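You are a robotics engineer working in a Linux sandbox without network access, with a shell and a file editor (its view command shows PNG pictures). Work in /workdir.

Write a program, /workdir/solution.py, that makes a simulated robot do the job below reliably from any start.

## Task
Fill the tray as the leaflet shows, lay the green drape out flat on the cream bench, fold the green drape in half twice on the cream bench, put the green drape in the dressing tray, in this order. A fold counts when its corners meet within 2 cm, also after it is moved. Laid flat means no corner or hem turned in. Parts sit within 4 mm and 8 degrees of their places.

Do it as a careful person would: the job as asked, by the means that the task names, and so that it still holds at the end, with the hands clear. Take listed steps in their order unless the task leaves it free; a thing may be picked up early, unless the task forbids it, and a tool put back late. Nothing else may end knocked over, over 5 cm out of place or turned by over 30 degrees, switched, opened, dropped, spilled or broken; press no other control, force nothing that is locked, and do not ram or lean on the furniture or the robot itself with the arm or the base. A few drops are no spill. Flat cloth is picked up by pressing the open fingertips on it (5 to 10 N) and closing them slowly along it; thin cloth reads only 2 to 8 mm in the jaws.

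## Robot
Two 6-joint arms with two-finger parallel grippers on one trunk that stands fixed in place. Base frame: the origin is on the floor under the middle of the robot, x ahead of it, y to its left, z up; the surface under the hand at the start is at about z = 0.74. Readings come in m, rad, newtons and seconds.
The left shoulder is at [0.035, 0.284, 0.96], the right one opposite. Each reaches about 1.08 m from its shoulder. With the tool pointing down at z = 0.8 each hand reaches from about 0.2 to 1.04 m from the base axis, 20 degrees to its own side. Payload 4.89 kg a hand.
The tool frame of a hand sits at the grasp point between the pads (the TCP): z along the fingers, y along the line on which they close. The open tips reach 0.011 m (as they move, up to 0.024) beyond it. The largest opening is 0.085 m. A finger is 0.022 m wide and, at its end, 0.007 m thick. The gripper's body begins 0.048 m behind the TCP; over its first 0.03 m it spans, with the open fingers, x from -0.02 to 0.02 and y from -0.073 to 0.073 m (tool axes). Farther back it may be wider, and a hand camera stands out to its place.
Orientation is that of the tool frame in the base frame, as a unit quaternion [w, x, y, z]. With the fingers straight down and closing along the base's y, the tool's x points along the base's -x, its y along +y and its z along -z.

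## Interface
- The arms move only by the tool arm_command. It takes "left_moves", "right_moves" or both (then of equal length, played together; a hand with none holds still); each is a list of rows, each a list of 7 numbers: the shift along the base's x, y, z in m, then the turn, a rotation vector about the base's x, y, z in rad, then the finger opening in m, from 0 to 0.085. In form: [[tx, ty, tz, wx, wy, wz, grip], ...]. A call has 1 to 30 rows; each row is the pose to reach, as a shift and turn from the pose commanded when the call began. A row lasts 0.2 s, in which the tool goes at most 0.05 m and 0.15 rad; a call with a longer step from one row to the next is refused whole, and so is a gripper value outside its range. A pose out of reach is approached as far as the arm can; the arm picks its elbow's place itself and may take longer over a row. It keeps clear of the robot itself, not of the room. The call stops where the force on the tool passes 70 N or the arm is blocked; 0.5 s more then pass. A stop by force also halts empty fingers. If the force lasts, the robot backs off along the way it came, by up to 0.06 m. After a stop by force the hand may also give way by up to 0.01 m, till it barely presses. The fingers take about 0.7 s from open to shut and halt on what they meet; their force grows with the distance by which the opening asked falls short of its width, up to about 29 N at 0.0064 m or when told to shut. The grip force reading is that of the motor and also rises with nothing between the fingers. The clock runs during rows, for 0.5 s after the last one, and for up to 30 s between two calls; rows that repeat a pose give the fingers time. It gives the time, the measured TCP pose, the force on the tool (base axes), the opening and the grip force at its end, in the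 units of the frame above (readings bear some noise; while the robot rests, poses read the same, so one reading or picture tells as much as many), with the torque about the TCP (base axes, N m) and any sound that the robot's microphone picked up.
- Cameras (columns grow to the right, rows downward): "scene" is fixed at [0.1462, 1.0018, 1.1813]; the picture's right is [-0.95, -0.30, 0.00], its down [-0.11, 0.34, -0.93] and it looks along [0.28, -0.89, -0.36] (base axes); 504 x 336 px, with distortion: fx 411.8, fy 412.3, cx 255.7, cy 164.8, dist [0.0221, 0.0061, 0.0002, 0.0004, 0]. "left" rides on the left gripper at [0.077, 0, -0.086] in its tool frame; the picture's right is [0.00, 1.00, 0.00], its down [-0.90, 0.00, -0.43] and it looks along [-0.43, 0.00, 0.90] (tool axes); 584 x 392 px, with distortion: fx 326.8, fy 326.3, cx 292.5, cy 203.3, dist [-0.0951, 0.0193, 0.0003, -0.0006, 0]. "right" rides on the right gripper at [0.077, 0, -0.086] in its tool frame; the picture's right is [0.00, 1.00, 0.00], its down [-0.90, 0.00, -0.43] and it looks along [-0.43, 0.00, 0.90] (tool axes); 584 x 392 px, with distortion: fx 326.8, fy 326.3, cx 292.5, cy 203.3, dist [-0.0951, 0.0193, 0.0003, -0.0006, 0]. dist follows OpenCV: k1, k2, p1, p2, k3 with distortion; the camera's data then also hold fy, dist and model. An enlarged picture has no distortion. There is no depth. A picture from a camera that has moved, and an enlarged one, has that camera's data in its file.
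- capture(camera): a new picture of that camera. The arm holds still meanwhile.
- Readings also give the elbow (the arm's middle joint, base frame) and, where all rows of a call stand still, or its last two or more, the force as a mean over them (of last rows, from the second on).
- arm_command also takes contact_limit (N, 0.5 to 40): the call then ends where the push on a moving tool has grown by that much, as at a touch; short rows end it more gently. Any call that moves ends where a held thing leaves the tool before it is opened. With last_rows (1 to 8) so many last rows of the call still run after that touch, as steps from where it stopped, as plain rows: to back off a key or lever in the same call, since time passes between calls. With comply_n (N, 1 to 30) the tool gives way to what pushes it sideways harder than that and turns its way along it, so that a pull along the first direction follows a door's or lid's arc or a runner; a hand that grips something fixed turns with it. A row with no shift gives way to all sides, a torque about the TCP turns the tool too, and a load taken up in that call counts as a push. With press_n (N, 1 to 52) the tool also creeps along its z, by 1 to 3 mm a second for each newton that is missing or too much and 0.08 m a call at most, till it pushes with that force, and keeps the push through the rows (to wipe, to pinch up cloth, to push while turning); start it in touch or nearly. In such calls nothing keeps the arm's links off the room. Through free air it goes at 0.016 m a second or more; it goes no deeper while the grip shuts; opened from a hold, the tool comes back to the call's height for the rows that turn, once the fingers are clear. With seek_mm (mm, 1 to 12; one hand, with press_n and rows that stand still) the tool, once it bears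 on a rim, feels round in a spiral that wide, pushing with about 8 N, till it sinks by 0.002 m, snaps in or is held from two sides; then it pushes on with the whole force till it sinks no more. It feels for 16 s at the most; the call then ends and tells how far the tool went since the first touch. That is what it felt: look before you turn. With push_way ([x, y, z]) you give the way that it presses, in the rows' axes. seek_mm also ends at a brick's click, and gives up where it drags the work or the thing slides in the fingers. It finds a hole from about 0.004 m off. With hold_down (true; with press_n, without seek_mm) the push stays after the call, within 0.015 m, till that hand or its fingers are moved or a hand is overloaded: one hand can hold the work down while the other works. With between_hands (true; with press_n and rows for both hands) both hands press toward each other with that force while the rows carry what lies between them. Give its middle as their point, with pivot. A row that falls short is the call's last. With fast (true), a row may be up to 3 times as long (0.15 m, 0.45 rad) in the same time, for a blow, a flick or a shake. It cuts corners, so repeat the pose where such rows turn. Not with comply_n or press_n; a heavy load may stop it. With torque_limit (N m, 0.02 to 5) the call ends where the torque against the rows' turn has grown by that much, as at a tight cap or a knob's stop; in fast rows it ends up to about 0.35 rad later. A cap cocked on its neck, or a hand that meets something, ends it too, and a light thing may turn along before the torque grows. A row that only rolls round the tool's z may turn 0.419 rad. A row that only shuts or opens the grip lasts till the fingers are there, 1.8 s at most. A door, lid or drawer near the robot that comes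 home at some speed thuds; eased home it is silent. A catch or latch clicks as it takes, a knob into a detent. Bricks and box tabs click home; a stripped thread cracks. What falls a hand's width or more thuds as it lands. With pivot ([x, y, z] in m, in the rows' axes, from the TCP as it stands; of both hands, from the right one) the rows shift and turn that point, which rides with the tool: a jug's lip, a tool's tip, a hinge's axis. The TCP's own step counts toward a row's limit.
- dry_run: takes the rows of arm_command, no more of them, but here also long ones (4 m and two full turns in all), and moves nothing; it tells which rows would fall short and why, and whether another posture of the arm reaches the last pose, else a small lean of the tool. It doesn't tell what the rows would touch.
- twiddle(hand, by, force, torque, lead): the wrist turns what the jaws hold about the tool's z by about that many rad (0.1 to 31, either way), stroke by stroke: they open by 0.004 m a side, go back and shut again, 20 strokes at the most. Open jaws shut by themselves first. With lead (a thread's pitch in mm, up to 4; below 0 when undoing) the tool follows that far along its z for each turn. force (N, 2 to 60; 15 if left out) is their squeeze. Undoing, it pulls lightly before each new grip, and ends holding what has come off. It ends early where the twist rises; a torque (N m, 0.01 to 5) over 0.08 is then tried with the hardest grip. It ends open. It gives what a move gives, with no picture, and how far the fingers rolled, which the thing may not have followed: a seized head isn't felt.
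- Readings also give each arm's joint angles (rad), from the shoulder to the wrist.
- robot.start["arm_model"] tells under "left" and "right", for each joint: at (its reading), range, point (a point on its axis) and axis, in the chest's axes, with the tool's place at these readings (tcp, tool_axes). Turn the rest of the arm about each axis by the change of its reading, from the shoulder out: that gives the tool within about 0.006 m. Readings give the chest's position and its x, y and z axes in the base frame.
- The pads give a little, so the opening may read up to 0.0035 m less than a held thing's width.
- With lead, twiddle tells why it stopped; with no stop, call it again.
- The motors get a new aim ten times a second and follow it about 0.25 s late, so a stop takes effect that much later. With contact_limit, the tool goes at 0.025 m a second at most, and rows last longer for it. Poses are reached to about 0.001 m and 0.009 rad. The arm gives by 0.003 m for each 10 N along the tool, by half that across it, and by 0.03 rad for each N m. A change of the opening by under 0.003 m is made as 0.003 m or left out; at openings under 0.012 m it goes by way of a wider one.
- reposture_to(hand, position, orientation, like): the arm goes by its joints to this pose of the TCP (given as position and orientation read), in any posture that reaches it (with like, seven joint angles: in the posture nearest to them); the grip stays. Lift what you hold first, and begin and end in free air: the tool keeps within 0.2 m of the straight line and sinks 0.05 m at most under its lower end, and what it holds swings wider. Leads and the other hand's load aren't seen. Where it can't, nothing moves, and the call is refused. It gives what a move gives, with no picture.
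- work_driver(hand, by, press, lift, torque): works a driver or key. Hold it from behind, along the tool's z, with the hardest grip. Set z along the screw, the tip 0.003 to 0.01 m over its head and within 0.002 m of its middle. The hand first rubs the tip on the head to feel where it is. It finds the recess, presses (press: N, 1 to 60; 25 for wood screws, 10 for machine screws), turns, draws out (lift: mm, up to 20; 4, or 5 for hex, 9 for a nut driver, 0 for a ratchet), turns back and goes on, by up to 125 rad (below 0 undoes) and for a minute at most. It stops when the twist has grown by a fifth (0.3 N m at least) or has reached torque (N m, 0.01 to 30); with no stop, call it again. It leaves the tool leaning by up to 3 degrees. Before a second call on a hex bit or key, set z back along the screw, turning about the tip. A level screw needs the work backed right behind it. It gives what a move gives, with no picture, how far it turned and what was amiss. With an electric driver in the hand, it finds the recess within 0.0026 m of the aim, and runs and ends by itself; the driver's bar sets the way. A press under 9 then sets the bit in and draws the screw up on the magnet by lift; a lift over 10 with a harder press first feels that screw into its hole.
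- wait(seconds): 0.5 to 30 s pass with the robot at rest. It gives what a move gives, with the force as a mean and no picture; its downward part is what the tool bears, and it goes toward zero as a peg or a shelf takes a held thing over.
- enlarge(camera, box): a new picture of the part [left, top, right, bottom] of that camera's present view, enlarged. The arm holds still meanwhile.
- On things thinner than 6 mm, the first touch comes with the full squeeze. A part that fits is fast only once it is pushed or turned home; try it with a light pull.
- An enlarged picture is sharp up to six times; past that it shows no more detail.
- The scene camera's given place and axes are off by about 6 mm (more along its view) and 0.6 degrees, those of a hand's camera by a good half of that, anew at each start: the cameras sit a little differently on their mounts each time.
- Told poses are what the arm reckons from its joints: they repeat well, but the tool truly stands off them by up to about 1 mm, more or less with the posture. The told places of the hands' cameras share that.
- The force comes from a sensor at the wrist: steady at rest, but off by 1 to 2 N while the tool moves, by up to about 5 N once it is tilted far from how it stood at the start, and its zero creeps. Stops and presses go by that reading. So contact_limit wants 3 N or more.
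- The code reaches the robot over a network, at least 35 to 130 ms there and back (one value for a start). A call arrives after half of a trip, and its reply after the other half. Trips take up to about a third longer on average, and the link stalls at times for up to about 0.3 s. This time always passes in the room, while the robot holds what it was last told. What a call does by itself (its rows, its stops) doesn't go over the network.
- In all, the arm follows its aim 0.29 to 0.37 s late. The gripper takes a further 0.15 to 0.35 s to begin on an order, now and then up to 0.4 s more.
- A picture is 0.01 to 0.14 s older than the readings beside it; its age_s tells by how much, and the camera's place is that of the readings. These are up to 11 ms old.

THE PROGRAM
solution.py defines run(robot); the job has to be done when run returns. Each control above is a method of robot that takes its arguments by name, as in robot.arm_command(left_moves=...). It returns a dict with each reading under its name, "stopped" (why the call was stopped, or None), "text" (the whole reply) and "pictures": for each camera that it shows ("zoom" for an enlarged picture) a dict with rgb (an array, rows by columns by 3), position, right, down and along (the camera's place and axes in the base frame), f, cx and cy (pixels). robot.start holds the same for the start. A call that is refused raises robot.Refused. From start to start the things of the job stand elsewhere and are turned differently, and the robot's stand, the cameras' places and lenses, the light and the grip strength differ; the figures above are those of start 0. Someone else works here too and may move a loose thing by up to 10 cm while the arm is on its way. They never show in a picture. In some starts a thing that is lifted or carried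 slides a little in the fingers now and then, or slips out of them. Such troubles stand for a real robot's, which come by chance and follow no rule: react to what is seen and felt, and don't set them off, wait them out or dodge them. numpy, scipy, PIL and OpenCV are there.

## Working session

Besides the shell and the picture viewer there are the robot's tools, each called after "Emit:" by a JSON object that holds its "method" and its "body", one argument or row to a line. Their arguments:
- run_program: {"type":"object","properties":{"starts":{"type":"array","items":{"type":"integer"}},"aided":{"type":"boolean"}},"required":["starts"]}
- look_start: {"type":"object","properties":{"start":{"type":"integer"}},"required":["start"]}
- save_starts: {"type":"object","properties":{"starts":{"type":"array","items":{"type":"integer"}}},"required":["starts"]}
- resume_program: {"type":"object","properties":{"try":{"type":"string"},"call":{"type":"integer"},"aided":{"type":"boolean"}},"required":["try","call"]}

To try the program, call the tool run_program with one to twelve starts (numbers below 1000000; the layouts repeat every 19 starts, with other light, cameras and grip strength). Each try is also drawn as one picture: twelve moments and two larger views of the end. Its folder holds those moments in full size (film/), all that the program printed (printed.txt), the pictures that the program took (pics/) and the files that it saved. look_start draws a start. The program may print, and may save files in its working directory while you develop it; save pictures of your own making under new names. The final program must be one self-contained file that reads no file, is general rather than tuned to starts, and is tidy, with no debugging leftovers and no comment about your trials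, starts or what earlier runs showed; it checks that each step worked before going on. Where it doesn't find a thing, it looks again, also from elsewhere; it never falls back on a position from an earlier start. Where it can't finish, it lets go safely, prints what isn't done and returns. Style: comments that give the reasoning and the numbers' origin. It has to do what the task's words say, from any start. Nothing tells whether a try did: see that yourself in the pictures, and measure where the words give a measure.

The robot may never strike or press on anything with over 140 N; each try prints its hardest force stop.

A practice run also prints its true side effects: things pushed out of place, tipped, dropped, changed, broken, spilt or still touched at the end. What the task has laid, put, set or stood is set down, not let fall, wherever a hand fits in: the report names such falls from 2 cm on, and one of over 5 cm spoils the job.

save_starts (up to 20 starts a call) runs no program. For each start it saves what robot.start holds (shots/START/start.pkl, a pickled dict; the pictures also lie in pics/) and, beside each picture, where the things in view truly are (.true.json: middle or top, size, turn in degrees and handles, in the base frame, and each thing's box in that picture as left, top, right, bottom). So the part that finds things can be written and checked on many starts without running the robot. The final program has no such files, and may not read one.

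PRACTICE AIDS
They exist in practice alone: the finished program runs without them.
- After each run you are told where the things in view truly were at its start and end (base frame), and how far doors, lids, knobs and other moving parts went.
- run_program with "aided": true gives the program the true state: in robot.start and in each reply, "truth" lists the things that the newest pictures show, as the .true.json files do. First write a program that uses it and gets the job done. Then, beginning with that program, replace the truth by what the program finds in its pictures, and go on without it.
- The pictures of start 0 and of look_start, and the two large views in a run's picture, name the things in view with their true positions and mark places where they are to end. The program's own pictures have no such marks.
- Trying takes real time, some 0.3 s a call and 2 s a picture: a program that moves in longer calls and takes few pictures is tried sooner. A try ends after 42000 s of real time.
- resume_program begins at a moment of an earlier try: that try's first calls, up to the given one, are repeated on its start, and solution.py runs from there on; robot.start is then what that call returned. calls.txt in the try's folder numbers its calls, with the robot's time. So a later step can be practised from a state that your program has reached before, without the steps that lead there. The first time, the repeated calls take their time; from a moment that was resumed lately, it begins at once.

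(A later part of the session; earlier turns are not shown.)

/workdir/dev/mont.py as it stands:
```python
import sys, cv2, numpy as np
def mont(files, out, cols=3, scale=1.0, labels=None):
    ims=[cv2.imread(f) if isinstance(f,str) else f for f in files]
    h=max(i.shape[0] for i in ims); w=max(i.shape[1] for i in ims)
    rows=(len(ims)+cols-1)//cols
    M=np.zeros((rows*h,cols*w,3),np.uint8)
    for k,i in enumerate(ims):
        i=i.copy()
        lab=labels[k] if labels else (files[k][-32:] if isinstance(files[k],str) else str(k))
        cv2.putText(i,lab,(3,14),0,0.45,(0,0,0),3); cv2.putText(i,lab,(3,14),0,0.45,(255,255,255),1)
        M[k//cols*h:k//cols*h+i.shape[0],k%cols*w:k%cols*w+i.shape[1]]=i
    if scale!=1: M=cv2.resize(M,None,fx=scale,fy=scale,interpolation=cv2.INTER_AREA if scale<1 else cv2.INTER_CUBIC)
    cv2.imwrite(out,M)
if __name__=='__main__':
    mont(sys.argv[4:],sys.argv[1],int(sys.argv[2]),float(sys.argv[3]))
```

Emit:
{"method": "run_program", "body": {
  "starts": [109,111,112,113,114,117,119,120,121,123,125,129],
  "aided": true
}}

```text
start 109: the program ran to its end; ended at 1432 s after 712 calls; force stops 0; side effects: none; picture: runs/051_start109/film.png
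truly, at the start (base frame, m): steel gallipot middle [0.555, 0.014, 0.76], turned -87.0 degrees; steel gallipot middle [0.534, -0.113, 0.76], turned -171.0 degrees; small iodine vial middle [0.59, -0.22, 0.779], turned -134.0 degrees; small spirit vial middle [0.581, -0.381, 0.779], turned 108.0 degrees; capped suture tube middle [0.671, -0.559, 0.778], turned 95.0 degrees; green drape middle [0.774, 0.186, 0.759], its own corners [[0.744, 0.192, 0.741], [0.673, 0.105, 0.741], [0.831, 0.192, 0.741], [0.82, 0.318, 0.741]], 24% lying open; cream bench top [0.873, -0.079, 0.74], turned -90.0 degrees; dressing tray top [0.773, -0.264, 0.744], turned -90.0 degrees; dressing tray middle [0.773, -0.324, 0.751], turned -90.0 degrees
truly, at the end (base frame, m): steel gallipot middle [0.764, -0.436, 0.764], turned -87.0 degrees; steel gallipot middle [0.685, -0.436, 0.764], turned -171.0 degrees; small iodine vial middle [0.855, -0.429, 0.783], turned -134.0 degrees; small spirit vial middle [0.855, -0.489, 0.783], turned 108.0 degrees; capped suture tube middle [0.725, -0.496, 0.782], turned 5.0 degrees; green drape middle [0.731, 0.112, 0.742], its own corners [[0.916, 0.306, 0.748], [0.525, 0.294, 0.745], [0.551, -0.099, 0.744], [0.912, -0.051, 0.755]], 95% lying open; cream bench top [0.873, -0.079, 0.74], turned -90.0 degrees; dressing tray top [0.773, -0.264, 0.744], turned -90.0 degrees; leaflet middle [1.059, -0.208, 0.873], turned -88.0 degrees; dressing tray middle [0.773, -0.324, 0.751], turned -90.0 degrees
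CRASH GiveUp()

start 111: the program ran to its end; ended at 1469 s after 774 calls; force stops 0; side effects: none; picture: runs/051_start111/film.png
truly, at the start (base frame, m): steel gallipot middle [0.604, 0.097, 0.76], turned 107.0 degrees; steel gallipot middle [0.539, -0.127, 0.76], turned 37.0 degrees; small iodine vial middle [0.591, -0.233, 0.779], turned 74.0 degrees; small spirit vial middle [0.593, -0.327, 0.779], turned 146.0 degrees; capped suture tube middle [0.558, -0.425, 0.778], turned 32.0 degrees; green drape middle [0.795, 0.28, 0.759], its own corners [[0.767, 0.299, 0.741], [0.683, 0.207, 0.741], [0.845, 0.278, 0.741], [0.877, 0.404, 0.741]], 25% lying open; cream bench top [0.873, 0.021, 0.74], turned -90.0 degrees; dressing tray top [0.773, -0.164, 0.744], turned -90.0 degrees; dressing tray middle [0.773, -0.224, 0.751], turned -90.0 degrees
truly, at the end (base frame, m): steel gallipot middle [0.764, -0.336, 0.764], turned 107.0 degrees; steel gallipot middle [0.685, -0.336, 0.764], turned 37.0 degrees; small iodine vial middle [0.856, -0.329, 0.783], turned 102.0 degrees; small spirit vial middle [0.855, -0.389, 0.783], turned 146.0 degrees; green drape middle [0.81, 0.366, 0.752], its own corners [[0.771, 0.4, 0.741], [0.869, 0.289, 0.769], [0.898, 0.304, 0.741], [0.85, 0.358, 0.741]], 22% lying open; cream bench top [0.873, 0.021, 0.74], turned -90.0 degrees; dressing tray top [0.773, -0.164, 0.744], turned -90.0 degrees; dressing tray middle [0.773, -0.224, 0.751], turned -90.0 degrees; folded teal scrub top middle [0.728, 0.856, 0.769], turned -89.0 degrees; folded teal scrub top middle [0.724, 0.846, 0.749], turned -91.0 degrees
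CRASH GiveUp()

start 112: the program ran to its end; ended at 1581 s after 781 calls; force stops 0; side effects: none; picture: runs/051_start112/film.png
truly, at the start (base frame, m): steel gallipot middle [0.552, 0.171, 0.76], turned -110.0 degrees; steel gallipot middle [0.459, -0.171, 0.76], turned 11.0 degrees; small iodine vial middle [0.475, 0.172, 0.779], turned -68.0 degrees; small spirit vial middle [0.5, -0.247, 0.779], turned 64.0 degrees; capped suture tube middle [0.483, -0.379, 0.778], turned -42.0 degrees; green drape middle [0.646, 0.365, 0.759], its own corners [[0.615, 0.372, 0.741], [0.579, 0.252, 0.742], [0.694, 0.397, 0.741], [0.658, 0.511, 0.741]], 24% lying open; cream bench top [0.773, 0.121, 0.74], turned -90.0 degrees; dressing tray top [0.673, -0.064, 0.744], turned -90.0 degrees; dressing tray middle [0.673, -0.124, 0.751], turned -90.0 degrees
truly, at the end (base frame, m): steel gallipot middle [0.584, -0.236, 0.764], turned -137.0 degrees; steel gallipot middle [0.665, -0.236, 0.764], turned 41.0 degrees; small iodine vial middle [0.756, -0.23, 0.783], turned -68.0 degrees; small spirit vial middle [0.755, -0.29, 0.783], turned 64.0 degrees; capped suture tube middle [0.626, -0.296, 0.782], turned -43.0 degrees; green drape middle [0.524, 0.345, 0.742], its own corners [[0.437, 0.543, 0.741], [0.435, 0.148, 0.741], [0.434, 0.146, 0.746], [0.434, 0.538, 0.746]], 50% lying open; cream bench top [0.773, 0.121, 0.74], turned -90.0 degrees; dressing tray top [0.673, -0.064, 0.744], turned -90.0 degrees; dressing tray middle [0.673, -0.124, 0.751], turned -90.0 degrees; leaflet middle [0.957, -0.068, 0.873], turned -98.0 degrees; folded teal scrub top middle [0.624, 0.946, 0.749], turned -91.0 degrees; folded teal scrub top middle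 [0.628, 0.956, 0.769], turned -89.0 degrees
CRASH GiveUp()

start 113: the program ran to its end; ended at 1575 s after 837 calls; force stops 1, the hardest at 70 N; side effects: none; picture: runs/051_start113/film.png
truly, at the start (base frame, m): steel gallipot middle [0.48, -0.016, 0.76], turned 55.0 degrees; steel gallipot middle [0.481, -0.232, 0.76], turned -99.0 degrees; small iodine vial middle [0.424, -0.434, 0.779], turned 113.0 degrees; small spirit vial middle [0.465, -0.313, 0.779], turned 127.0 degrees; capped suture tube middle [0.457, -0.531, 0.778], turned 26.0 degrees; green drape middle [0.729, 0.156, 0.757], its own corners [[0.701, 0.182, 0.741], [0.603, 0.114, 0.741], [0.78, 0.139, 0.741], [0.832, 0.289, 0.747]], 30% lying open; cream bench top [0.773, -0.079, 0.74], turned -90.0 degrees; dressing tray top [0.673, -0.264, 0.744], turned -90.0 degrees; dressing tray middle [0.673, -0.324, 0.751], turned -90.0 degrees; leaflet middle [1.001, -0.224, 0.873], turned -86.0 degrees
truly, at the end (base frame, m): steel gallipot middle [0.756, -0.378, 0.764], turned 25.0 degrees; steel gallipot middle [0.666, -0.438, 0.764], turned -128.0 degrees; small spirit vial middle [0.62, -0.275, 0.76], turned -51.0 degrees; capped suture tube middle [0.625, -0.497, 0.782], turned 27.0 degrees; green drape middle [0.739, 0.109, 0.749], its own corners [[0.727, -0.067, 0.741], [0.614, -0.008, 0.749], [0.575, 0.16, 0.747], [0.633, 0.216, 0.741]], 38% lying open; cream bench top [0.773, -0.079, 0.74], turned -90.0 degrees; dressing tray top [0.673, -0.265, 0.744], turned -90.0 degrees; leaflet middle [1.001, -0.224, 0.873], turned -86.0 degrees; dressing tray middle [0.673, -0.325, 0.751], turned -90.0 degrees
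CRASH GiveUp()

start 114: the program ran to its end; ended at 1451 s after 749 calls; force stops 0; side effects: none; picture: runs/051_start114/film.png
truly, at the start (base frame, m): steel gallipot middle [0.43, -0.166, 0.76], turned 42.0 degrees; steel gallipot middle [0.464, -0.307, 0.76], turned -86.0 degrees; small iodine vial middle [0.644, -0.007, 0.779], turned -84.0 degrees; small spirit vial middle [0.484, -0.41, 0.779], turned 13.0 degrees; capped suture tube middle [0.47, -0.565, 0.778], turned -139.0 degrees; green drape middle [0.643, 0.198, 0.761], its own corners [[0.613, 0.203, 0.741], [0.556, 0.103, 0.741], [0.687, 0.202, 0.741], [0.689, 0.344, 0.741]], 22% lying open; cream bench top [0.773, -0.079, 0.74], turned -90.0 degrees; dressing tray top [0.673, -0.264, 0.744], turned -90.0 degrees; dressing tray middle [0.673, -0.324, 0.751], turned -90.0 degrees; leaflet middle [0.931, -0.386, 0.873], turned -88.0 degrees
truly, at the end (base frame, m): steel gallipot middle [0.584, -0.436, 0.764], turned 42.0 degrees; steel gallipot middle [0.664, -0.436, 0.764], turned -85.0 degrees; small iodine vial middle [0.755, -0.429, 0.783], turned -84.0 degrees; small spirit vial middle [0.754, -0.489, 0.783], turned 13.0 degrees; capped suture tube middle [0.625, -0.495, 0.782], turned -139.0 degrees; green drape middle [0.667, 0.1, 0.745], its own corners [[0.465, 0.224, 0.748], [0.5, -0.055, 0.741], [0.838, -0.043, 0.741], [0.655, 0.134, 0.741]], 59% lying open; cream bench top [0.773, -0.079, 0.74], turned -90.0 degrees; dressing tray top [0.673, -0.264, 0.744], turned -90.0 degrees; leaflet middle [0.931, -0.386, 0.873], turned -88.0 degrees; dressing tray middle [0.673, -0.324, 0.751], turned -90.0 degrees
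CRASH GiveUp()

start 117: the program ran to its end; ended at 1434 s after 768 calls; force stops 1, the hardest at 83 N; side effects: none; picture: runs/051_start117/film.png
truly, at the start (base frame, m): steel gallipot middle [0.468, -0.236, 0.76], turned 76.0 degrees; steel gallipot middle [0.518, 0.091, 0.76], turned -18.0 degrees; small iodine vial middle [0.459, -0.097, 0.779], turned -156.0 degrees; small spirit vial middle [0.445, -0.309, 0.779], turned -91.0 degrees; capped suture tube middle [0.445, -0.388, 0.778], turned 128.0 degrees; green drape middle [0.756, 0.19, 0.758], its own corners [[0.719, 0.195, 0.741], [0.669, 0.096, 0.741], [0.821, 0.205, 0.744], [0.828, 0.335, 0.749]], 24% lying open; cream bench top [0.773, -0.029, 0.74], turned -90.0 degrees; dressing tray top [0.673, -0.214, 0.744], turned -90.0 degrees; dressing tray middle [0.673, -0.274, 0.751], turned -90.0 degrees
truly, at the end (base frame, m): steel gallipot middle [0.584, -0.384, 0.764], turned 47.0 degrees; steel gallipot middle [0.663, -0.383, 0.764], turned -19.0 degrees; small iodine vial middle [0.753, -0.379, 0.783], turned -156.0 degrees; small spirit vial middle [0.753, -0.437, 0.783], turned -152.0 degrees; capped suture tube middle [0.623, -0.444, 0.782], turned 134.0 degrees; green drape middle [0.525, 0.194, 0.742], its own corners [[0.433, -0.004, 0.745], [0.434, 0.387, 0.746], [0.439, 0.396, 0.741], [0.436, -0.002, 0.741]], 51% lying open; cream bench top [0.773, -0.029, 0.74], turned -90.0 degrees; dressing tray top [0.672, -0.212, 0.744], turned -90.0 degrees; dressing tray middle [0.672, -0.272, 0.751], turned -90.0 degrees; folded teal scrub top middle [0.624, 0.796, 0.749], turned -91.0 degrees; folded teal scrub top middle [0.628, 0.806, 0.769], turned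 -89.0 degrees
CRASH GiveUp()

start 119: the program ran to its end; ended at 1446 s after 691 calls; force stops 0; side effects: none; picture: runs/051_start119/film.png
truly, at the start (base frame, m): steel gallipot middle [0.686, 0.054, 0.76], turned 71.0 degrees; steel gallipot middle [0.778, 0.012, 0.76], turned -133.0 degrees; small iodine vial middle [0.606, -0.401, 0.779], turned -44.0 degrees; small spirit vial middle [0.585, -0.138, 0.779], turned 14.0 degrees; capped suture tube middle [0.58, -0.229, 0.778], turned -174.0 degrees; green drape middle [0.86, 0.192, 0.759], its own corners [[0.828, 0.191, 0.741], [0.78, 0.088, 0.741], [0.897, 0.2, 0.741], [0.899, 0.336, 0.741]], 24% lying open; cream bench top [0.923, -0.029, 0.74], turned -90.0 degrees; dressing tray top [0.823, -0.214, 0.744], turned -90.0 degrees; dressing tray middle [0.823, -0.274, 0.751], turned -90.0 degrees
truly, at the end (base frame, m): steel gallipot middle [0.815, -0.386, 0.764], turned 71.0 degrees; steel gallipot middle [0.735, -0.386, 0.764], turned -132.0 degrees; small iodine vial middle [0.905, -0.379, 0.783], turned -45.0 degrees; small spirit vial middle [0.904, -0.44, 0.783], turned -16.0 degrees; capped suture tube middle [0.775, -0.445, 0.782], turned -174.0 degrees; green drape middle [0.766, 0.146, 0.742], its own corners [[0.959, 0.321, 0.759], [0.593, 0.343, 0.749], [0.562, -0.041, 0.741], [0.955, -0.05, 0.741]], 95% lying open; cream bench top [0.923, -0.029, 0.74], turned -90.0 degrees; dressing tray top [0.823, -0.214, 0.744], turned -90.0 degrees; leaflet middle [1.144, -0.288, 0.873], turned -83.0 degrees; dressing tray middle [0.823, -0.274, 0.751], turned -90.0 degrees
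CRASH GiveUp()

start 120: the program ran to its end; ended at 1497 s after 775 calls; force stops 0; side effects: none; picture: runs/051_start120/film.png
truly, at the start (base frame, m): steel gallipot middle [0.425, 0.161, 0.76], turned -1.0 degrees; steel gallipot middle [0.411, -0.149, 0.76], turned 3.0 degrees; small iodine vial middle [0.563, -0.436, 0.779], turned -26.0 degrees; small spirit vial middle [0.545, 0.09, 0.779], turned 99.0 degrees; capped suture tube middle [0.42, -0.409, 0.778], turned 87.0 degrees; green drape middle [0.671, 0.283, 0.76], its own corners [[0.646, 0.302, 0.741], [0.572, 0.205, 0.741], [0.724, 0.28, 0.741], [0.749, 0.397, 0.741]], 23% lying open; cream bench top [0.723, 0.071, 0.74], turned -90.0 degrees; dressing tray top [0.623, -0.114, 0.744], turned -90.0 degrees; dressing tray middle [0.623, -0.174, 0.751], turned -90.0 degrees
truly, at the end (base frame, m): steel gallipot middle [0.616, -0.284, 0.764], turned 2.0 degrees; capped suture tube middle [0.575, -0.345, 0.782], turned 87.0 degrees; green drape middle [0.5, 0.192, 0.744], its own corners [[0.41, 0.1, 0.742], [0.405, 0.105, 0.744], [0.387, 0.112, 0.742], [0.396, 0.113, 0.741]], 26% lying open; cream bench top [0.723, 0.071, 0.74], turned -90.0 degrees; dressing tray middle [0.624, -0.173, 0.751], turned -90.0 degrees
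CRASH GiveUp()

start 121: the program ran to its end; ended at 1442 s after 734 calls; force stops 1, the hardest at 96 N; side effects: none; picture: runs/051_start121/film.png
truly, at the start (base frame, m): steel gallipot middle [0.612, 0.103, 0.76], turned -48.0 degrees; steel gallipot middle [0.642, 0.018, 0.76], turned -84.0 degrees; small iodine vial middle [0.625, -0.15, 0.779], turned -102.0 degrees; small spirit vial middle [0.6, -0.312, 0.779], turned -147.0 degrees; capped suture tube middle [0.594, -0.23, 0.778], turned 150.0 degrees; green drape middle [0.828, 0.314, 0.758], its own corners [[0.8, 0.34, 0.741], [0.72, 0.244, 0.741], [0.877, 0.313, 0.741], [0.907, 0.45, 0.741]], 26% lying open; cream bench top [0.923, 0.071, 0.74], turned -90.0 degrees; dressing tray top [0.823, -0.114, 0.744], turned -90.0 degrees; dressing tray middle [0.823, -0.174, 0.751], turned -90.0 degrees
truly, at the end (base frame, m): steel gallipot middle [0.735, -0.286, 0.764], turned -49.0 degrees; steel gallipot middle [0.816, -0.285, 0.764], turned -54.0 degrees; small iodine vial middle [0.905, -0.278, 0.783], turned -132.0 degrees; small spirit vial middle [0.905, -0.339, 0.783], turned 153.0 degrees; capped suture tube middle [0.775, -0.345, 0.782], turned 151.0 degrees; green drape middle [0.68, 0.265, 0.744], its own corners [[0.599, 0.075, 0.75], [0.589, 0.44, 0.744], [0.598, 0.453, 0.741], [0.6, 0.077, 0.745]], 47% lying open; cream bench top [0.923, 0.071, 0.74], turned -90.0 degrees; dressing tray top [0.823, -0.114, 0.744], turned -90.0 degrees
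CRASH GiveUp()

start 123: the program ran to its end; ended at 1527 s after 763 calls; force stops 0; side effects: none; picture: runs/051_start123/film.png
truly, at the start (base frame, m): steel gallipot middle [0.55, 0.109, 0.76], turned 178.0 degrees; steel gallipot middle [0.506, -0.066, 0.76], turned -47.0 degrees; small iodine vial middle [0.53, -0.286, 0.779], turned -87.0 degrees; small spirit vial middle [0.524, -0.367, 0.779], turned -137.0 degrees; capped suture tube middle [0.471, -0.181, 0.778], turned 142.0 degrees; green drape middle [0.792, 0.314, 0.759], its own corners [[0.761, 0.328, 0.741], [0.665, 0.262, 0.741], [0.854, 0.296, 0.742], [0.937, 0.405, 0.749]], 25% lying open; cream bench top [0.823, 0.071, 0.74], turned -90.0 degrees; dressing tray top [0.723, -0.114, 0.744], turned -90.0 degrees; dressing tray middle [0.723, -0.174, 0.751], turned -90.0 degrees
truly, at the end (base frame, m): steel gallipot middle [0.715, -0.285, 0.764], turned 178.0 degrees; steel gallipot middle [0.635, -0.287, 0.764], turned -47.0 degrees; small iodine vial middle [0.804, -0.279, 0.783], turned -117.0 degrees; small spirit vial middle [0.804, -0.339, 0.783], turned -137.0 degrees; capped suture tube middle [0.675, -0.346, 0.782], turned 142.0 degrees; green drape middle [0.779, 0.221, 0.747], its own corners [[0.866, 0.22, 0.742], [0.788, 0.226, 0.741], [0.625, 0.346, 0.741], [0.636, 0.356, 0.742]], 38% lying open; cream bench top [0.823, 0.071, 0.74], turned -90.0 degrees; dressing tray top [0.723, -0.114, 0.744], turned -90.0 degrees; leaflet middle [1.004, -0.093, 0.873], turned -91.0 degrees; dressing tray middle [0.723, -0.174, 0.751], turned -90.0 degrees
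CRASH GiveUp()

start 125: the program ran to its end; ended at 766 s after 494 calls; force stops 0; side effects: none; picture: runs/051_start125/film.png
truly, at the start (base frame, m): steel gallipot middle [0.431, -0.102, 0.76], turned 106.0 degrees; steel gallipot middle [0.43, -0.22, 0.76], turned -153.0 degrees; small iodine vial middle [0.491, -0.577, 0.779], turned 115.0 degrees; small spirit vial middle [0.488, 0.017, 0.779], turned 5.0 degrees; capped suture tube middle [0.44, -0.325, 0.778], turned 85.0 degrees; green drape middle [0.611, 0.233, 0.762], its own corners [[0.576, 0.243, 0.741], [0.535, 0.129, 0.741], [0.673, 0.241, 0.741], [0.669, 0.36, 0.746]], 25% lying open; cream bench top [0.723, -0.079, 0.74], turned -90.0 degrees; dressing tray top [0.623, -0.264, 0.744], turned -90.0 degrees; dressing tray middle [0.623, -0.324, 0.751], turned -90.0 degrees; leaflet middle [0.919, -0.354, 0.873], turned -94.0 degrees
truly, at the end (base frame, m): steel gallipot middle [0.614, -0.435, 0.764], turned 77.0 degrees; steel gallipot middle [0.535, -0.436, 0.764], turned -147.0 degrees; small iodine vial middle [0.705, -0.428, 0.783], turned 55.0 degrees; small spirit vial middle [0.705, -0.489, 0.783], turned 5.0 degrees; capped suture tube middle [0.576, -0.495, 0.782], turned 85.0 degrees; green drape middle [0.593, 0.138, 0.741], its own corners [[0.769, -0.074, 0.742], [0.38, -0.033, 0.741], [0.43, 0.36, 0.744], [0.798, 0.297, 0.741]], 96% lying open; cream bench top [0.723, -0.079, 0.74], turned -90.0 degrees; dressing tray top [0.623, -0.264, 0.744], turned -90.0 degrees; dressing tray middle [0.623, -0.324, 0.751], turned -90.0 degrees
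CRASH GiveUp()

start 129: the program ran to its end; ended at 1306 s after 636 calls; force stops 0; side effects: none; picture: runs/051_start129/film.png
truly, at the start (base frame, m): steel gallipot middle [0.661, 0.134, 0.76], turned 99.0 degrees; steel gallipot middle [0.571, 0.036, 0.76], turned -15.0 degrees; small iodine vial middle [0.643, -0.364, 0.779], turned -12.0 degrees; small spirit vial middle [0.548, -0.232, 0.779], turned -40.0 degrees; capped suture tube middle [0.521, -0.031, 0.778], turned -88.0 degrees; green drape middle [0.714, 0.385, 0.759], its own corners [[0.682, 0.391, 0.741], [0.645, 0.272, 0.741], [0.753, 0.401, 0.741], [0.783, 0.532, 0.75]], 25% lying open; cream bench top [0.873, 0.121, 0.74], turned -90.0 degrees; dressing tray top [0.773, -0.064, 0.744], turned -90.0 degrees; dressing tray middle [0.773, -0.124, 0.751], turned -90.0 degrees
truly, at the end (base frame, m): steel gallipot middle [0.765, -0.237, 0.764], turned 39.0 degrees; steel gallipot middle [0.685, -0.237, 0.764], turned -15.0 degrees; small iodine vial middle [0.855, -0.229, 0.783], turned -72.0 degrees; small spirit vial middle [0.855, -0.291, 0.783], turned -40.0 degrees; capped suture tube middle [0.726, -0.297, 0.782], turned -88.0 degrees; green drape middle [0.814, 0.457, 0.748], its own corners [[0.801, 0.195, 0.765], [0.791, 0.434, 0.741], [0.964, 0.701, 0.757], [0.825, 0.475, 0.741]], 42% lying open; cream bench top [0.873, 0.121, 0.74], turned -90.0 degrees; dressing tray top [0.773, -0.064, 0.744], turned -90.0 degrees; dressing tray middle [0.773, -0.124, 0.751], turned -90.0 degrees; folded teal scrub top middle [0.728, 0.956, 0.769], turned -89.0 degrees; folded teal scrub top middle [0.724, 0.946, 0.749], turned -91.0 degrees
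CRASH GiveUp()
```

```bash
cd /workdir; python3 dev/rounds.py '051*' | sed 's/>the pinch did not take the cloth/MISS/g; s/>the load slipped out of the finger/SLIP/g; s/open //' | tr '\n' '~' | sed 's/~   / \/ /g; s/~/\n\n/g'
```

```text
109: | 2h 0.24 p9.2 | 3k 0.44 p2.4,2.7 | 4o 0.33 p2.4 | 5k 0.37 p8.5,4.4 | 6o 0.44 p2.4 | 7k 0.37 p3.7,6.1 | 8o 0.30 p2.4 | 9k 0.37 p3.7,4.8 | 10o 0.30 p2.7 | 11k 0.31 p4.4,8.8 | 12o 0.32 p4.4 | 13k 0.37 p3.7,3.1 | 14o 0.25 p6.1 | 15k 0.29 p4.1,3.1 | 16o 0.29 p4.1 | 17k 0.25 p4.1,3.7 | 18o 0.29 p4.1 | 19k 0.21 p3.1,4.8 | 20o 0.24 p4.8 | 21k 0.38 p2.4,9.2 | 22o 0.33 p2.4 | 23k 0.31 p4.1,4.4 | 24o 0.55 p2.0,2.7 | 25o 0.92 p2.4,2.4 / 26 0.98 [387,372,394,394] f17 s18.6 d[351,362,385,391] p2.7,3.1 / 27 0.98 [392,374,389,393] f24 s-16.1 d[360,372,380,387] p4.8,4.4 / 28 0.98 [389,377,389,393] f21 s27.4 d[366,369,375,377] p0.0,3.7 MISS / 29 0.97 [386,385,387,383] f19 s29.3 d[358,365,374,381] p4.8,2.7 END t 1431.6 real 13417

111: | 2h 0.24 p2.3 | 3k 0.40 p3.6,4.0 | 4o 0.56 p3.2,11.5 | 5o 0.77 p5.2,6.5 | 6o 0.73 p3.2,1.6 MISS | 7o 0.72 p2.9,3.6 / 8 0.98 [391,371,393,390] f9 s5.5 d[371,388,392,392] p5.2,2.9 / 9 0.99 [389,378,396,392] f11 s-2.6 d[383,388,390,395] p2.9,2.9 / 10 halv 0.50 [196,386,192,393] f8 s-0.7 d[4,5] p4.3,6.5 / 11 quar 0.25 [197,195,198,195] f3 s4.4 d[9] p9.5,13.7 / 12 pack 0.26 [198,195,198,204] f8 s5.1 d[12] p2.3 | 13k 0.41 p12.4,6.8 | 14o 0.41 p3.6,2.3 | 15o 0.35 p0.0 MISS | 16h 0.36 p0.0 MISS | 17h 0.36 p2.9 | 18k 0.27 p3.6,4.9 | 19o 0.34 p4.0 | 20k 0.36 p3.6,4.0 | 21o 0.35 p2.9 | 22k 0.42 p3.6,2.9 | 23o 0.59 p2.3 | 24k 0.52 p2.9,2.3 | 25o 0.83 p2.9,2.9 / 26 0.97 [383,366,400,392] f14 s1.9 d[356,388,395,397] p2.9,4.0 / 27 0.98 [393,374,385,392] f6 s3.4 d[379,383,391,396] p2.9,2.9 / 28 halv 0.50 [195,383,192,395] f7 s-4.8 d[5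,5] p5.2,5.9 / 29 quar 0.26 [199,190,196,218] f11 s3.5 d[36] p3.2 END t 1468.6 real 13159

112: >the fingers missed the first galli | 2h 0.24 p2.8 | 3k 0.37 p8.4,2.4 | 4o 0.60 p2.4,2.4 / 5 0.94 [392,350,394,379] f13 s2.2 d[365,369,385,391] p2.8,2.4 / 6 0.99 [394,377,387,394] f9 s-2.1 d[380,390,392,397] p2.8,2.8 / 7 halv 0.50 [193,387,193,396] f7 s-2.9 d[3,4] p10.5,4.9 MISS / 8 halv 0.46 [195,349,195,377] f12 s-2.0 d[3,4] p4.6 | 9k 0.31 p3.2,4.6 | 10o 0.36 p3.2 | 11k 0.35 p2.8,2.1 | 12o 0.57 p5.9,2.8 | 13o 0.88 p2.8,9.1 | 14o 0.90 p6.6,8.0 | 15o 0.90 p6.3,6.3 / 16 1.00 [392,375,394,396] f10 s5.2 d[383,390,390,394] p2.4,2.4 / 17 0.99 [393,370,391,399] f9 s-7.8 d[377,384,391,395] p4.6,2.8 SLIP | 18h 0.18 p3.5 | 19k 0.29 p5.9,5.9 | 20o 0.31 p2.8 | 21k 0.29 p3.5,8.8 | 22o 0.51 p2.8,3.2 / 23 0.97 [396,368,381,395] f8 s-0.6 d[372,374,392,395] p2.8,2.8 / 24 halv 0.50 [194,383,192,397] f8 s-3.1 d[7,8] p4.6,5.6 / 25 quar 0.27 [207,192,195,214] f21 s7.6 d[43] p8.8 | 26k 0.52 p2.4,4.9 | 27o 0.61 p2.4,11.2 / 28 0.97 [394,366,388,397] f19 s13.6 d[365,369,391,395] p6.3,2.4 / 29 0.98 [392,372,390,394] f8 s-5.7 d[379,381,388,392] p2.8,2.8 END t 1580.8 real 13756

113: >the arm was stopped: stopped in ro >the second gallipot is not to be s >the second gallipot is not to be s >gave up second gallipot SLIP >the iodine vial is not to be seen >gave up iodine vial SLIP >the spirit vial is not to be seen >gave up spirit vial | 2h 0.29 p2.2 | 3k 0.40 p4.4,3.0 | 4o 0.47 p1.9,4.1 | 5o 0.89 p3.0,7.8 | 6o 0.93 p6.7,2.2 / 7 0.98 [388,376,390,388] f8 s4.4 d[381,385,389,394] p3.0,3.0 / 8 halv 0.50 [194,383,193,393] f8 s-1.2 d[3,9] p4.4,4.1 / 9 quar 0.26 [196,195,200,195] f3 s5.1 d[14] p6.3,4.4 / 10 pack 0.24 [187,203,198,174] f7 s2.2 d[10] p4.1 | 11k 0.33 p4.1,5.9 | 12o 0.38 p2.2 | 13k 0.43 p3.0,5.2 |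 14o 0.41 p3.7,2.2 / 15 0.98 [391,372,390,393] f17 s-16.6 d[357,372,389,396] p6.7,7.0 / 16 0.95 [389,353,388,398] f15 s1.1 d[303,374,383,397] p6.3,8.5 / 17 0.95 [393,362,371,393] f9 s-0.3 d[362,374,393,394] p2.2,2.2 / 18 0.99 [390,377,391,390] f8 s5.8 d[381,388,389,392] p2.2,2.2 / 19 0.97 [389,368,392,396] f26 s-13.5 d[337,363,388,394] p2.2,2.2 / 20 0.95 [392,365,376,391] f10 s4.2 d[369,371,392,394] p3.0,3.0 / 21 0.97 [391,372,385,392] f12 s-5.6 d[378,389,390,391] p2.2,2.2 / 22 0.98 [391,374,391,392] f9 s9.6 d[380,387,390,394] p3.0,2.2 / 23 0.99 [390,375,392,393] f8 s-1.0 d[379,388,389,395] p2.2,3.0 / 24 halv 0.49 [201,386,186,392] f9 s1.5 d[4,8] p4.4,4.8 / 25 quar 0.26 [199,196,199,197] f6 s1.9 d[15] p7.0,8.5 / 26 pack 0.24 [191,205,195,175] f7 s-0.1 d[12] p2.2 | 27k 0.24 p6.3,4.4 | 28o 0.32 p2.2 | 29k 0.36 p7.0,3.0 END t 1574.8 real 14044

114: | 2h 0.22 p0.0 MISS | 3h 0.22 p1.6 MISS | 4h 0.22 p2.8 | 5k 0.43 p9.6,2.8 | 6o 0.65 p3.2,11.6 | 7o 0.75 p7.2,10.8 | 8o 0.74 p6.4,6.8 / 9 0.97 [386,368,391,392] f11 s1.0 d[380,387,392,395] p2.8,2.8 / 10 0.98 [391,367,390,393] f8 s-1.3 d[374,389,391,396] p2.8,3.2 / 11 halv 0.50 [194,384,191,392] f7 s-2.4 d[5,6] p5.2,8.0 / 12 quar 0.26 [204,191,195,203] f12 s3.3 d[24] p4.0 | 13k 0.30 p6.4,8.4 | 14o 0.38 p1.6 MISS | 15h 0.38 p4.0 | 16k 0.36 p2.8,4.8 | 17o 0.31 p2.8 | 18k 0.29 p7.2,5.2 | 19o 0.73 p2.8,4.0 | 20o 0.79 p3.2,2.8 / 21 0.96 [382,370,392,387] f10 s7.7 d[374,384,387,387] p6.4,2.8 / 22 0.98 [388,371,391,391] f7 s5.5 d[386,387,388,392] p6.8,3.6 / 23 0.96 [388,358,390,396] f12 s-4.4 d[341,383,389,394] p5.2,6.4 / 24 0.96 [392,369,375,390] f15 s-8.7 d[368,383,391,395] p2.8,2.8 / 25 0.97 [385,371,391,389] f7 s4.9 d[374,388,389,394] p6.0,6.4 / 26 0.98 [389,369,391,392] f7 s3.0 d[384,387,389,394] p2.8,3.2 / 27 halv 0.49 [194,383,191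,393] f7 s0.2 d[2,4] p4.8,11.6 MISS / 28 halv 0.44 [195,334,191,358] f11 s-0.0 d[6,8] p3.6 | 29k 0.41 p5.2,3.6 END t 1450.5 real 13494

117: | 2h 0.23 p2.4 | 3k 0.43 p3.5,3.5 | 4o 0.37 p2.9 | 5k 0.31 p9.2,3.5 | 6o 0.34 p2.4 | 7k 0.32 p3.3,4.0 | 8o 0.45 p7.7,8.8 | 9o 0.66 p2.4,7.3 | 10o 0.69 p4.0,2.4 / 11 0.98 [390,380,389,391] f9 s3.0 d[371,388,389,393] p2.4,2.9 / 12 halv 0.49 [192,388,191,389] f7 s-2.4 d[5,5] p3.5,4.4 / 13 quar 0.25 [200,189,190,205] f13 s11.3 d[16] p0.0 SHORT >an arm cannot get there >the arm was stopped: stopped in ro | 14h 0.25 p3.5 | 15k 0.29 p8.4,6.8 | 16o 0.33 p2.4 | 17k 0.40 p2.9,2.4 | 18o 0.51 p5.9,10.3 | 19o 0.89 p2.4,2.4 | 20o 0.90 p2.9,2.9 / 21 0.98 [388,369,392,393] f7 s7.1 d[379,388,389,395] p2.9,2.9 / 22 0.98 [391,371,390,391] f8 s-0.7 d[376,388,389,391] p3.3,2.9 / 23 halv 0.49 [193,383,191,392] f8 s-3.7 d[3,4] p4.4,4.4 / 24 quar 0.27 [207,194,196,210] f22 s4.6 d[39] p3.3 | 25k 0.36 p3.3,4.8 | 26o 0.83 p4.0,8.4 / 27 0.97 [390,358,393,399] f10 s10.0 d[370,389,390,395] p2.9,2.9 / 28 0.98 [390,371,391,392] f7 s0.3 d[382,389,391,392] p2.9,2.9 END t 1434.3 real 13007

119: | 2h 0.23 p2.5 | 3k 0.48 p2.9,2.5 | 4o 0.50 p2.5,4.0 | 5o 0.81 p2.5,3.2 | 6o 0.92 p2.9,2.5 / 7 0.94 [390,366,369,387] f9 s18.5 d[354,381,388,394] p2.5,3.2 | 8o 0.92 p2.5,2.5 | 9o 0.93 p2.5,3.6 | 10o 0.92 p2.9,3.6 | 11o 0.93 p2.9,2.9 | 12o 0.92 p2.5,0.0 MISS / 13 0.94 [380,372,381,383] f9 s-5.2 d[382,382,392,393] p2.9,2.5 / 14 halv 0.49 [188,387,192,395] f13 s-2.9 d[14,15] p3.2 | 15k 0.40 p4.4,6.5 | 16o 0.46 p3.6,1.5 MISS | 17o 0.46 p3.2,2.5 | 18o 0.55 p3.2 | 19k 0.31 p2.5,10.8 | 20o 0.66 p2.5,2.1 | 21o 0.92 p1.1,2.9 MISS | 22o 0.92 p6.5,2.9 | 23o 0.91 p2.5,2.5 | 24o 0.91 p3.6,2.9 | 25o 0.93 p2.5,2.9 | 26o 0.92 p0.8,2.9 MISS | 27o 0.90 p3.6,2.9 | 28o 0.90 p2.5,2.5 | 29o 0.92 p4.7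,2.5 END t 1446.3 real 12334

120: | 2h 0.23 p1.9 | 3k 0.45 p1.9,1.9 | 4o 0.71 p3.6,7.7 | 5o 0.80 p2.4,2.4 / 6 0.99 [392,374,391,391] f9 s0.5 d[382,390,391,396] p2.9,2.9 / 7 halv 0.50 [194,385,192,395] f6 s-2.8 d[3,7] p4.1,4.8 / 8 quar 0.25 [206,189,195,198] f8 s3.7 d[17] p3.1,4.3 MISS / 9 quar 0.25 [197,189,196,196] f7 s0.2 d[17] p8.4,4.1 / 10 pack 0.26 [203,193,198,201] f8 s-1.6 d[18] p2.4 | 11k 0.31 p3.6,5.5 | 12o 0.30 p4.1 | 13k 0.42 p3.1,3.6 | 14o 0.44 p2.4,6.7 | 15o 0.74 p2.9,2.9 / 16 0.98 [392,378,385,390] f8 s1.4 d[388,389,390,393] p2.4,2.9 / 17 halv 0.50 [195,385,192,392] f7 s-0.1 d[4,10] p9.6,5.3 / 18 quar 0.26 [198,192,200,208] f12 s3.8 d[24] p4.3 | 19k 0.17 p4.8,8.9 | 20o 0.16 p2.4 | 21k 0.19 p4.8,3.6 | 22o 0.31 p3.6 | 23k 0.32 p1.7,6.7 SLIP | 24k 0.24 p2.4,3.1 | 25o 0.58 p2.9,3.6 | 26o 0.74 p6.5,1.9 / 27 0.96 [387,355,395,398] f22 s16.6 d[325,360,387,388] p2.4,2.4 / 28 0.98 [390,372,389,393] f8 s-4.7 d[383,388,391,391] p2.9,2.9 / 29 halv 0.49 [194,383,191,394] f7 s-1.6 d[6,9] p4.1,6.0 END t 1496.7 real 13953

121: | 2h 0.25 p7.6 | 3k 0.45 p2.9,4.0 | 4o 0.42 p2.9,2.1 / 5 0.97 [392,370,381,394] f6 s2.5 d[376,383,392,397] p3.6,2.9 / 6 halv 0.50 [194,384,195,394] f7 s-0.3 d[4,5] p4.4,4.4 / 7 quar 0.27 [232,202,204,188] f34 s2.5 d[80] p0.0 SHORT >an arm cannot get there >the arm was stopped: stopped in ro | 8h 0.27 p4.0 | 9k 0.30 p6.1,2.5 | 10o 0.57 p2.9,3.6 | 11o 0.69 p3.2,2.9 / 12 0.96 [396,368,374,387] f11 s4.5 d[371,382,390,392] p2.1,2.5 / 13 0.97 [383,372,395,395] f26 s16.6 d[325,370,389,394] p2.5,7.2 / 14 0.99 [389,373,394,395] f8 s0.3 d[379,389,390,393] p2.9,2.9 / 15 halv 0.50 [193,385,194,395] f10 s4.7 d[11,24] p8.0,11.6 MISS / 16 halv 0.45 [190,354,195,362] f10 s4.1 d[12,22] p3.2 | 17k 0.39 p3.6,4.0 | 18o 0.34 p0.0 MISS | 19h 0.35 p0.0 MISS | 20h 0.35 p3.2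 | 21k 0.43 p3.2,6.5 | 22o 0.28 p3.2 | 23k 0.34 p6.8,3.2 | 24o 0.43 p2.9,2.5 / 25 0.96 [395,363,379,393] f15 s-13.3 d[377,379,392,394] p6.5,4.4 / 26 0.98 [387,371,395,394] f11 s10.6 d[376,390,390,392] p2.9,2.9 / 27 0.99 [390,374,392,393] f8 s-2.3 d[381,387,390,393] p2.9,2.5 / 28 halv 0.50 [196,387,190,393] f8 s-1.4 d[5,5] p4.4,10.1 MISS END t 1441.7 real 12981

123: | 2h 0.24 p2.4 | 3k 0.45 p7.9,1.9 | 4o 0.71 p6.5,3.6 | 5o 0.91 p4.3,4.1 | 6o 0.92 p3.6,2.9 / 7 0.97 [385,374,392,390] f18 s14.6 d[371,380,388,399] p3.1,3.1 | 8o 0.93 p3.6,1.9 | 9o 0.90 p4.1,4.1 | 10o 0.91 p3.1,5.3 / 11 0.98 [388,376,392,390] f6 s4.5 d[385,389,390,398] p2.4,2.9 / 12 halv 0.49 [194,385,190,383] f7 s-1.3 d[8,196] p5.3,3.6 / 13 quar 0.27 [209,202,195,205] f20 s7.2 d[61] p2.4 | 14k 0.42 p3.1,1.7 | 15o 0.43 p3.6,6.7 | 16o 0.93 p2.9,2.4 / 17 0.96 [390,362,388,394] f9 s0.1 d[370,381,391,394] p4.3,4.3 / 18 0.98 [394,373,390,391] f7 s-3.9 d[384,388,389,392] p2.4,2.4 / 19 halv 0.50 [196,386,192,390] f7 s-3.3 d[8,10] p4.1,4.3 / 20 quar 0.25 [190,197,200,193] f4 s0.9 d[14] p4.3,7.7 / 21 pack 0.26 [202,195,198,205] f13 s2.5 d[20] p2.4 | 22k 0.33 p2.9,1.9 | 23o 0.67 p3.1,3.1 | 24o 0.91 p3.6,7.9 | 25o 0.91 p2.4,6.0 | 26o 0.91 p3.1,2.9 / 27 0.98 [388,378,392,388] f8 s4.1 d[386,388,389,397] p2.9,2.9 / 28 halv 0.47 [191,383,175,394] f22 s-1.3 d[4,5] p2.4 | 29k 0.35 p3.6,6.0 END t 1526.8 real 13561

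125: >the fingers missed the first galli | 2h 0.24 p2.4 | 3k 0.53 p2.4,2.0 | 4o 0.73 p4.8,3.6 | 5o 0.92 p2.4,2.4 / 6 1.01 [394,381,394,396] f11 s5.3 d[375,390,391,394] p2.4,2.4 / 7 0.99 [392,368,397,400] f15 s-0.8 d[345,381,387,394] p3.2,2.7 / 8 0.99 [397,379,387,392] f26 s-21.4 d[361,371,384,394] p4.4,3.6 >the drape is not to be seen whole >the drape is not to be seen whole >the drape is not to be seen whole >the drape is not to be seen whole >the drape is not to be seen whole >the drape is not to be seen whole >the drape is not to be seen whole >the drape is not to be seen whole >the drape is not to be seen whole >the drape is not to be seen whole >the drape is not to be seen whole >the drape is not to be seen whole >the drape is not to be seen whole >the drape is not to be seen whole >the drape is not to be seen whole >the drape is not to be seen whole >the drape is not to be seen whole >the drape is not to be seen whole >the drape is not to be seen whole >the drape is not to be seen whole >the drape is not to be seen whole END t 765.9 real 5265

129: | 2h 0.24 p2.7 | 3k 0.40 p10.9,2.0 | 4o 0.43 >the arm was stopped: stopped in ro | 5o 0.43 >the arm was stopped: stopped in ro | 6o 0.43 p2.4 | 7k 0.47 p3.7,2.4 | 8o 0.42 p3.7,2.4 | 9o 0.79 p2.4 | 10k 0.38 p3.1,4.8 | 11o 0.38 p2.4 | 12k 0.35 p3.1,7.1 | 13o 0.35 p0.0 MISS | 14h 0.35 p2.7 | 15k 0.27 p4.1,6.5 | 16o 0.39 p2.4 | 17k 0.29 p2.7,5.4 | 18o 0.64 p2.4 | 19k 0.52 p2.7,2.7 | 20o 0.55 p2.7,2.7 / 21 0.96 [389,362,389,395] f15 s14.7 d[367,371,391,396] p0.0,2.4 MISS / 22 0.96 [390,375,382,388] f14 s17.4 d[366,380,387,387] p6.5,2.7 / 23 0.97 [389,373,389,389] f8 s-1.9 d[376,381,390,391] p3.7,2.7 / 24 halv 0.49 [195,384,191,389] f9 s-2.5 d[9,12] p12.9,9.2 MISS / 25 halv 0.44 [195,351,190,344] f6 s-1.6 d[13,13] p4.1 | 26k 0.38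 p4.4,11.6 | 27o 0.51 p2.7,12.2 | 28o 0.49 SHORT >an arm cannot get there | 29o 0.49 p2.4 END t 1306.3 real 11486
```

```bash
cd /workdir; python3 dev/tk.py '051*' | grep -v -E "END|Snag|STOP|laid"
```

```text
== 051_start109
== 051_start111
  aim-T 5.4 aim-B 2.4 z [2 1 1 1]
  shut [4.3,6.5] take-up [27 28 30 30]
  fold hung [4.3,5.9] (z,y) (-4,4) (-3,8) (-1,3) drop 165
  pack down [51.7,52.4] (-1,1) (1,2) (6,-4) D 8
  pack shut [9.5,13.7] (-2,1) (1,2) (6,-4) D 9
  pack hung [4.9,6.5] (z,y) (-8,2) (-10,-4) (-7,-9) drop 176
  aim-T 5.2 aim-B 2.2 z [4 1 1 4]
  shut [5.2,5.9] take-up [18 18 27 27]
  fold hung [4.9,5.2] (z,y) (-3,-1) (-8,-23) (4,-36) drop 177
== 051_start112
  aim-T 1.6 aim-B -0.4 z [5 4 1 2]
  shut [10.5,4.9] take-up [23 23 16 16]
  aim-T 2.7 aim-B -0.8 z [9 2 1 6]
  shut [4.6,5.6] take-up [18 15 31 33]
  fold hung [4.6,3.2] (z,y) (-8,7) (7,-14) (12,-20) drop 174
== 051_start113
  aim-T 0.7 aim-B 3.2 z [3 1 1 9]
  shut [4.4,4.1] take-up [32 31 36 36]
  fold hung [4.1,4.1] (z,y) (-1,-2) (-3,0) (1,0) drop 161
  pack down [52.5,51.1] (2,1) (3,9) (15,0) D 15
  pack shut [6.3,4.4] (2,1) (3,9) (15,-1) D 15
  pack hung [5.9,4.1] (z,y) (-1,-5) (-3,-6) (-5,-2) drop 164
  aim-T -0.6 aim-B 1.4 z [2 1 2 3]
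  shut [4.4,4.8] take-up [32 33 32 31]
  fold hung [4.4,4.8] (z,y) (1,-2) (0,0) (4,-4) drop 165
  pack down [52.2,50.7] (3,-2) (4,6) (15,-2) D 15
  pack shut [7.0,8.5] (3,-1) (3,7) (14,-1) D 14
  pack hung [4.4,5.9] (z,y) (-11,5) (-12,-1) (-10,-3) drop 169
== 051_start114
  aim-T 2.0 aim-B -1.0 z [6 1 1 6]
  shut [5.2,8.0] take-up [26 25 26 31]
  fold hung [5.2,4.4] (z,y) (-16,15) (-15,13) (3,-1) drop 167
  aim-T 2.9 aim-B 1.4 z [5 2 1 3]
  shut [4.8,11.6] take-up [28 26 28 33]
== 051_start117
  aim-T 1.4 aim-B 1.4 z [6 1 1 3]
  shut [3.5,4.4] take-up [29 29 34 35]
  fold hung [3.3,4.4] (z,y) (-8,0) (-5,-13) (0,-8) drop 159
  aim-T 3.2 aim-B -0.3 z [3 1 1 2]
  shut [4.4,4.4] take-up [28 26 33 41]
  fold hung [4.4,4.0] (z,y) (-22,13) (2,-9) (8,-10) drop 161
== 051_start119
== 051_start120
  aim-T 5.4 aim-B 0.4 z [4 1 1 3]
  shut [4.1,4.8] take-up [27 22 24 24]
  fold hung [4.1,3.6] (z,y) (-19,14) (-18,14) (-12,8) drop 171
  pack down [51.1,51.1] (-12,8) (-12,11) (1,1) D 17
  pack shut [3.1,4.3] (-12,9) (-12,12) (2,2) D 18
  pack down [51.1,51.6] (-12,7) (-11,10) (2,0) D 16
  pack shut [8.4,4.1] (-11,7) (-11,10) (2,0) D 16
  pack hung [4.3,3.6] (z,y) (-19,5) (-22,2) (-11,-5) drop 162
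  aim-T 3.2 aim-B 3.2 z [ 2  1  1 11]
  shut [9.6,5.3] take-up [30 29 33 33]
  fold hung [8.4,4.8] (z,y) (-11,8) (-17,5) (-2,-7) drop 162
  aim-T 7.7 aim-B 2.7 z [2 1 1 1]
  shut [4.1,6.0] take-up [23 22 27 27]
  fold hung [4.1,3.6] (z,y) (-24,9) (-25,14) (-12,-3) drop 159
== 051_start121
  aim-T 0.7 aim-B 2.2 z [4 1 1 5]
  shut [4.4,4.4] take-up [22 22 22 23]
  fold hung [4.0,2.9] (z,y) (-29,71) (-30,65) (3,4) drop 181
  aim-T -4.9 aim-B 3.1 z [1 1 1 6]
  shut [8.0,11.6] take-up [24 21 23 24]
  aim-T 3.6 aim-B 0.1 z [2 1 5 9]
  shut [4.4,10.1] take-up [29 23 24 24]
== 051_start123
  aim-T 2.9 aim-B 72.4 z [1 1 1 2]
  shut [5.3,3.6] take-up [37 17 30 33]
  fold hung [4.1,3.6] (z,y) (-29,59) (-5,16) (1,8) drop 162
  aim-T 6.3 aim-B 0.8 z [8 1 1 3]
  shut [4.1,4.3] take-up [32 32 37 41]
  fold hung [4.1,4.3] (z,y) (-8,2) (-9,10) (-2,-5) drop 159
  pack down [50.9,50.9] (0,-3) (3,4) (10,-6) D 14
  pack shut [4.3,7.7] (0,-3) (4,4) (11,-6) D 15
  pack hung [4.1,2.4] (z,y) (-19,13) (-10,4) (-10,-4) drop 172
== 051_start125
== 051_start129
  aim-T 1.3 aim-B -1.2 z [13  1  1 10]
  shut [12.9,9.2] take-up [24 23 21 31]
```

```bash
cd /workdir; python3 dev/tk.py '051*' | grep -E "==|fold (hung|laid)|STOP|^  shut" | sed 's/take-up//; s/(z,y)//' | tr '\n' '~' | sed 's/~  fold/ |/g; s/~/\n/g' | cut -c1-200; fs=""; for x in 111:28 112:24 114:11 117:12 117:23 120:17 121:6 123:12; do s=${x%:*}; n=${x#*:}; fs="$fs $(ls runs/051_start$s/top$(printf %02d $n)_*.png) $(ls runs/051_start$s/top$(printf %02d $((n+1)))_*.png)"; done; python3 dev/mont.py out/a.png 4 1.2 $fs
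```

```text
== 051_start109
== 051_start111
  shut [4.3,6.5]  [27 28 30 30] | hung [4.3,5.9]  (-4,4) (-3,8) (-1,3) drop 165 | laid [4.3,5.9] (1,1) (4,2) (9,-4) D 10
  STOP  0.0376 0.0383
  STOP  0.0023 0.0036
  shut [5.2,5.9]  [18 18 27 27] | hung [4.9,5.2]  (-3,-1) (-8,-23) (4,-36) drop 177 | laid [4.9,5.2] (3,-4) (1,-20) (15,-34) D 37
== 051_start112
  shut [10.5,4.9]  [23 23 16 16] | laid [10.1,4.6] (3,2) (2,-355) (0,-357) D 359
  STOP  0.0007 0.0028
  shut [4.6,5.6]  [18 15 31 33] | hung [4.6,3.2]  (-8,7) (7,-14) (12,-20) drop 174 | laid [4.6,3.2] (1,3) (25,-19) (34,-28) D 45
== 051_start113
  STOP  0.0851 0.0492
  STOP one 0.0851 0.0
  STOP one 0.0851 0.0
  shut [4.4,4.1]  [32 31 36 36] | hung [4.1,4.1]  (-1,-2) (-3,0) (1,0) drop 161 | laid [4.1,4.1] (2,1) (3,9) (15,0) D 15
  shut [4.4,4.8]  [32 33 32 31] | hung [4.4,4.8]  (1,-2) (0,0) (4,-4) drop 165 | laid [4.4,4.8] (3,-2) (4,6) (15,-2) D 15
== 051_start114
  shut [5.2,8.0]  [26 25 26 31] | hung [5.2,4.4]  (-16,15) (-15,13) (3,-1) drop 167 | laid [5.2,4.8] (-7,6) (-7,5) (11,-9) D 23
  shut [4.8,11.6]  [28 26 28 33] | laid [4.8,11.2] (4,5) (0,-338) (-5,-333) D 343
== 051_start117
  STOP  0.0044 0.0048
  STOP  0.0299 0.0317
  STOP e 0.0196 0.018
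  STOP  0.0205 0.0255
  shut [3.5,4.4]  [29 29 34 35] | hung [3.3,4.4]  (-8,0) (-5,-13) (0,-8) drop 159 | laid [3.3,4.4] (-5,-1) (-7,-11) (7,-12) D 16
  STOP  0.0499 0.0851
  shut [4.4,4.4]  [28 26 33 41] | hung [4.4,4.0]  (-22,13) (2,-9) (8,-10) drop 161 | laid [4.4,4.0] (-15,8) (7,-14) (15,-19) D 40
== 051_start119
== 051_start120
  shut [4.1,4.8]  [27 22 24 24] | hung [4.1,3.6]  (-19,14) (-18,14) (-12,8) drop 171 | laid [4.1,4.1] (-12,8) (-12,11) (2,1) D 17
  shut [9.6,5.3]  [30 29 33 33] | hung [8.4,4.8]  (-11,8) (-17,5) (-2,-7) drop 162 | laid [7.9,5.3] (-2,3) (-3,-3) (13,-15) D 23
  STOP one 0.0065 0.0
  shut [4.1,6.0]  [23 22 27 27] | hung [4.1,3.6]  (-24,9) (-25,14) (-12,-3) drop 159 | laid [4.1,3.6] (-17,6) (-8,7) (5,-6) D 25
== 051_start121
  shut [4.4,4.4]  [22 22 22 23] | hung [4.0,2.9]  (-29,71) (-30,65) (3,4) drop 181 | laid [4.0,2.9] (-25,52) (-26,66) (12,-5) D 80
  STOP he 0.05 0.0851
  shut [8.0,11.6]  [24 21 23 24] | laid [8.0,11.6] (-23,-4) (-18,-356) (-23,-346) D 356
  shut [4.4,10.1]  [29 23 24 24] | laid [4.4,10.1] (8,11) (1,-338) (0,-340) D 351
== 051_start123
  shut [5.3,3.6]  [37 17 30 33] | hung [4.1,3.6]  (-29,59) (-5,16) (1,8) drop 162 | laid [4.3,3.6] (-26,53) (8,13) (13,6) D 61
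  shut [4.1,4.3]  [32 32 37 41] | hung [4.1,4.3]  (-8,2) (-9,10) (-2,-5) drop 159 | laid [4.1,4.1] (0,-3) (3,4) (10,-5) D 14
== 051_start125
  STOP  0.0056 0.0027
== 051_start129
  STOP  0.0459 0.0459
  STOP  0.0483 0.0483
  shut [12.9,9.2]  [24 23 21 31] | laid [12.2,8.2] (-1,5) (7,-341) (-1,-332) D 346
```

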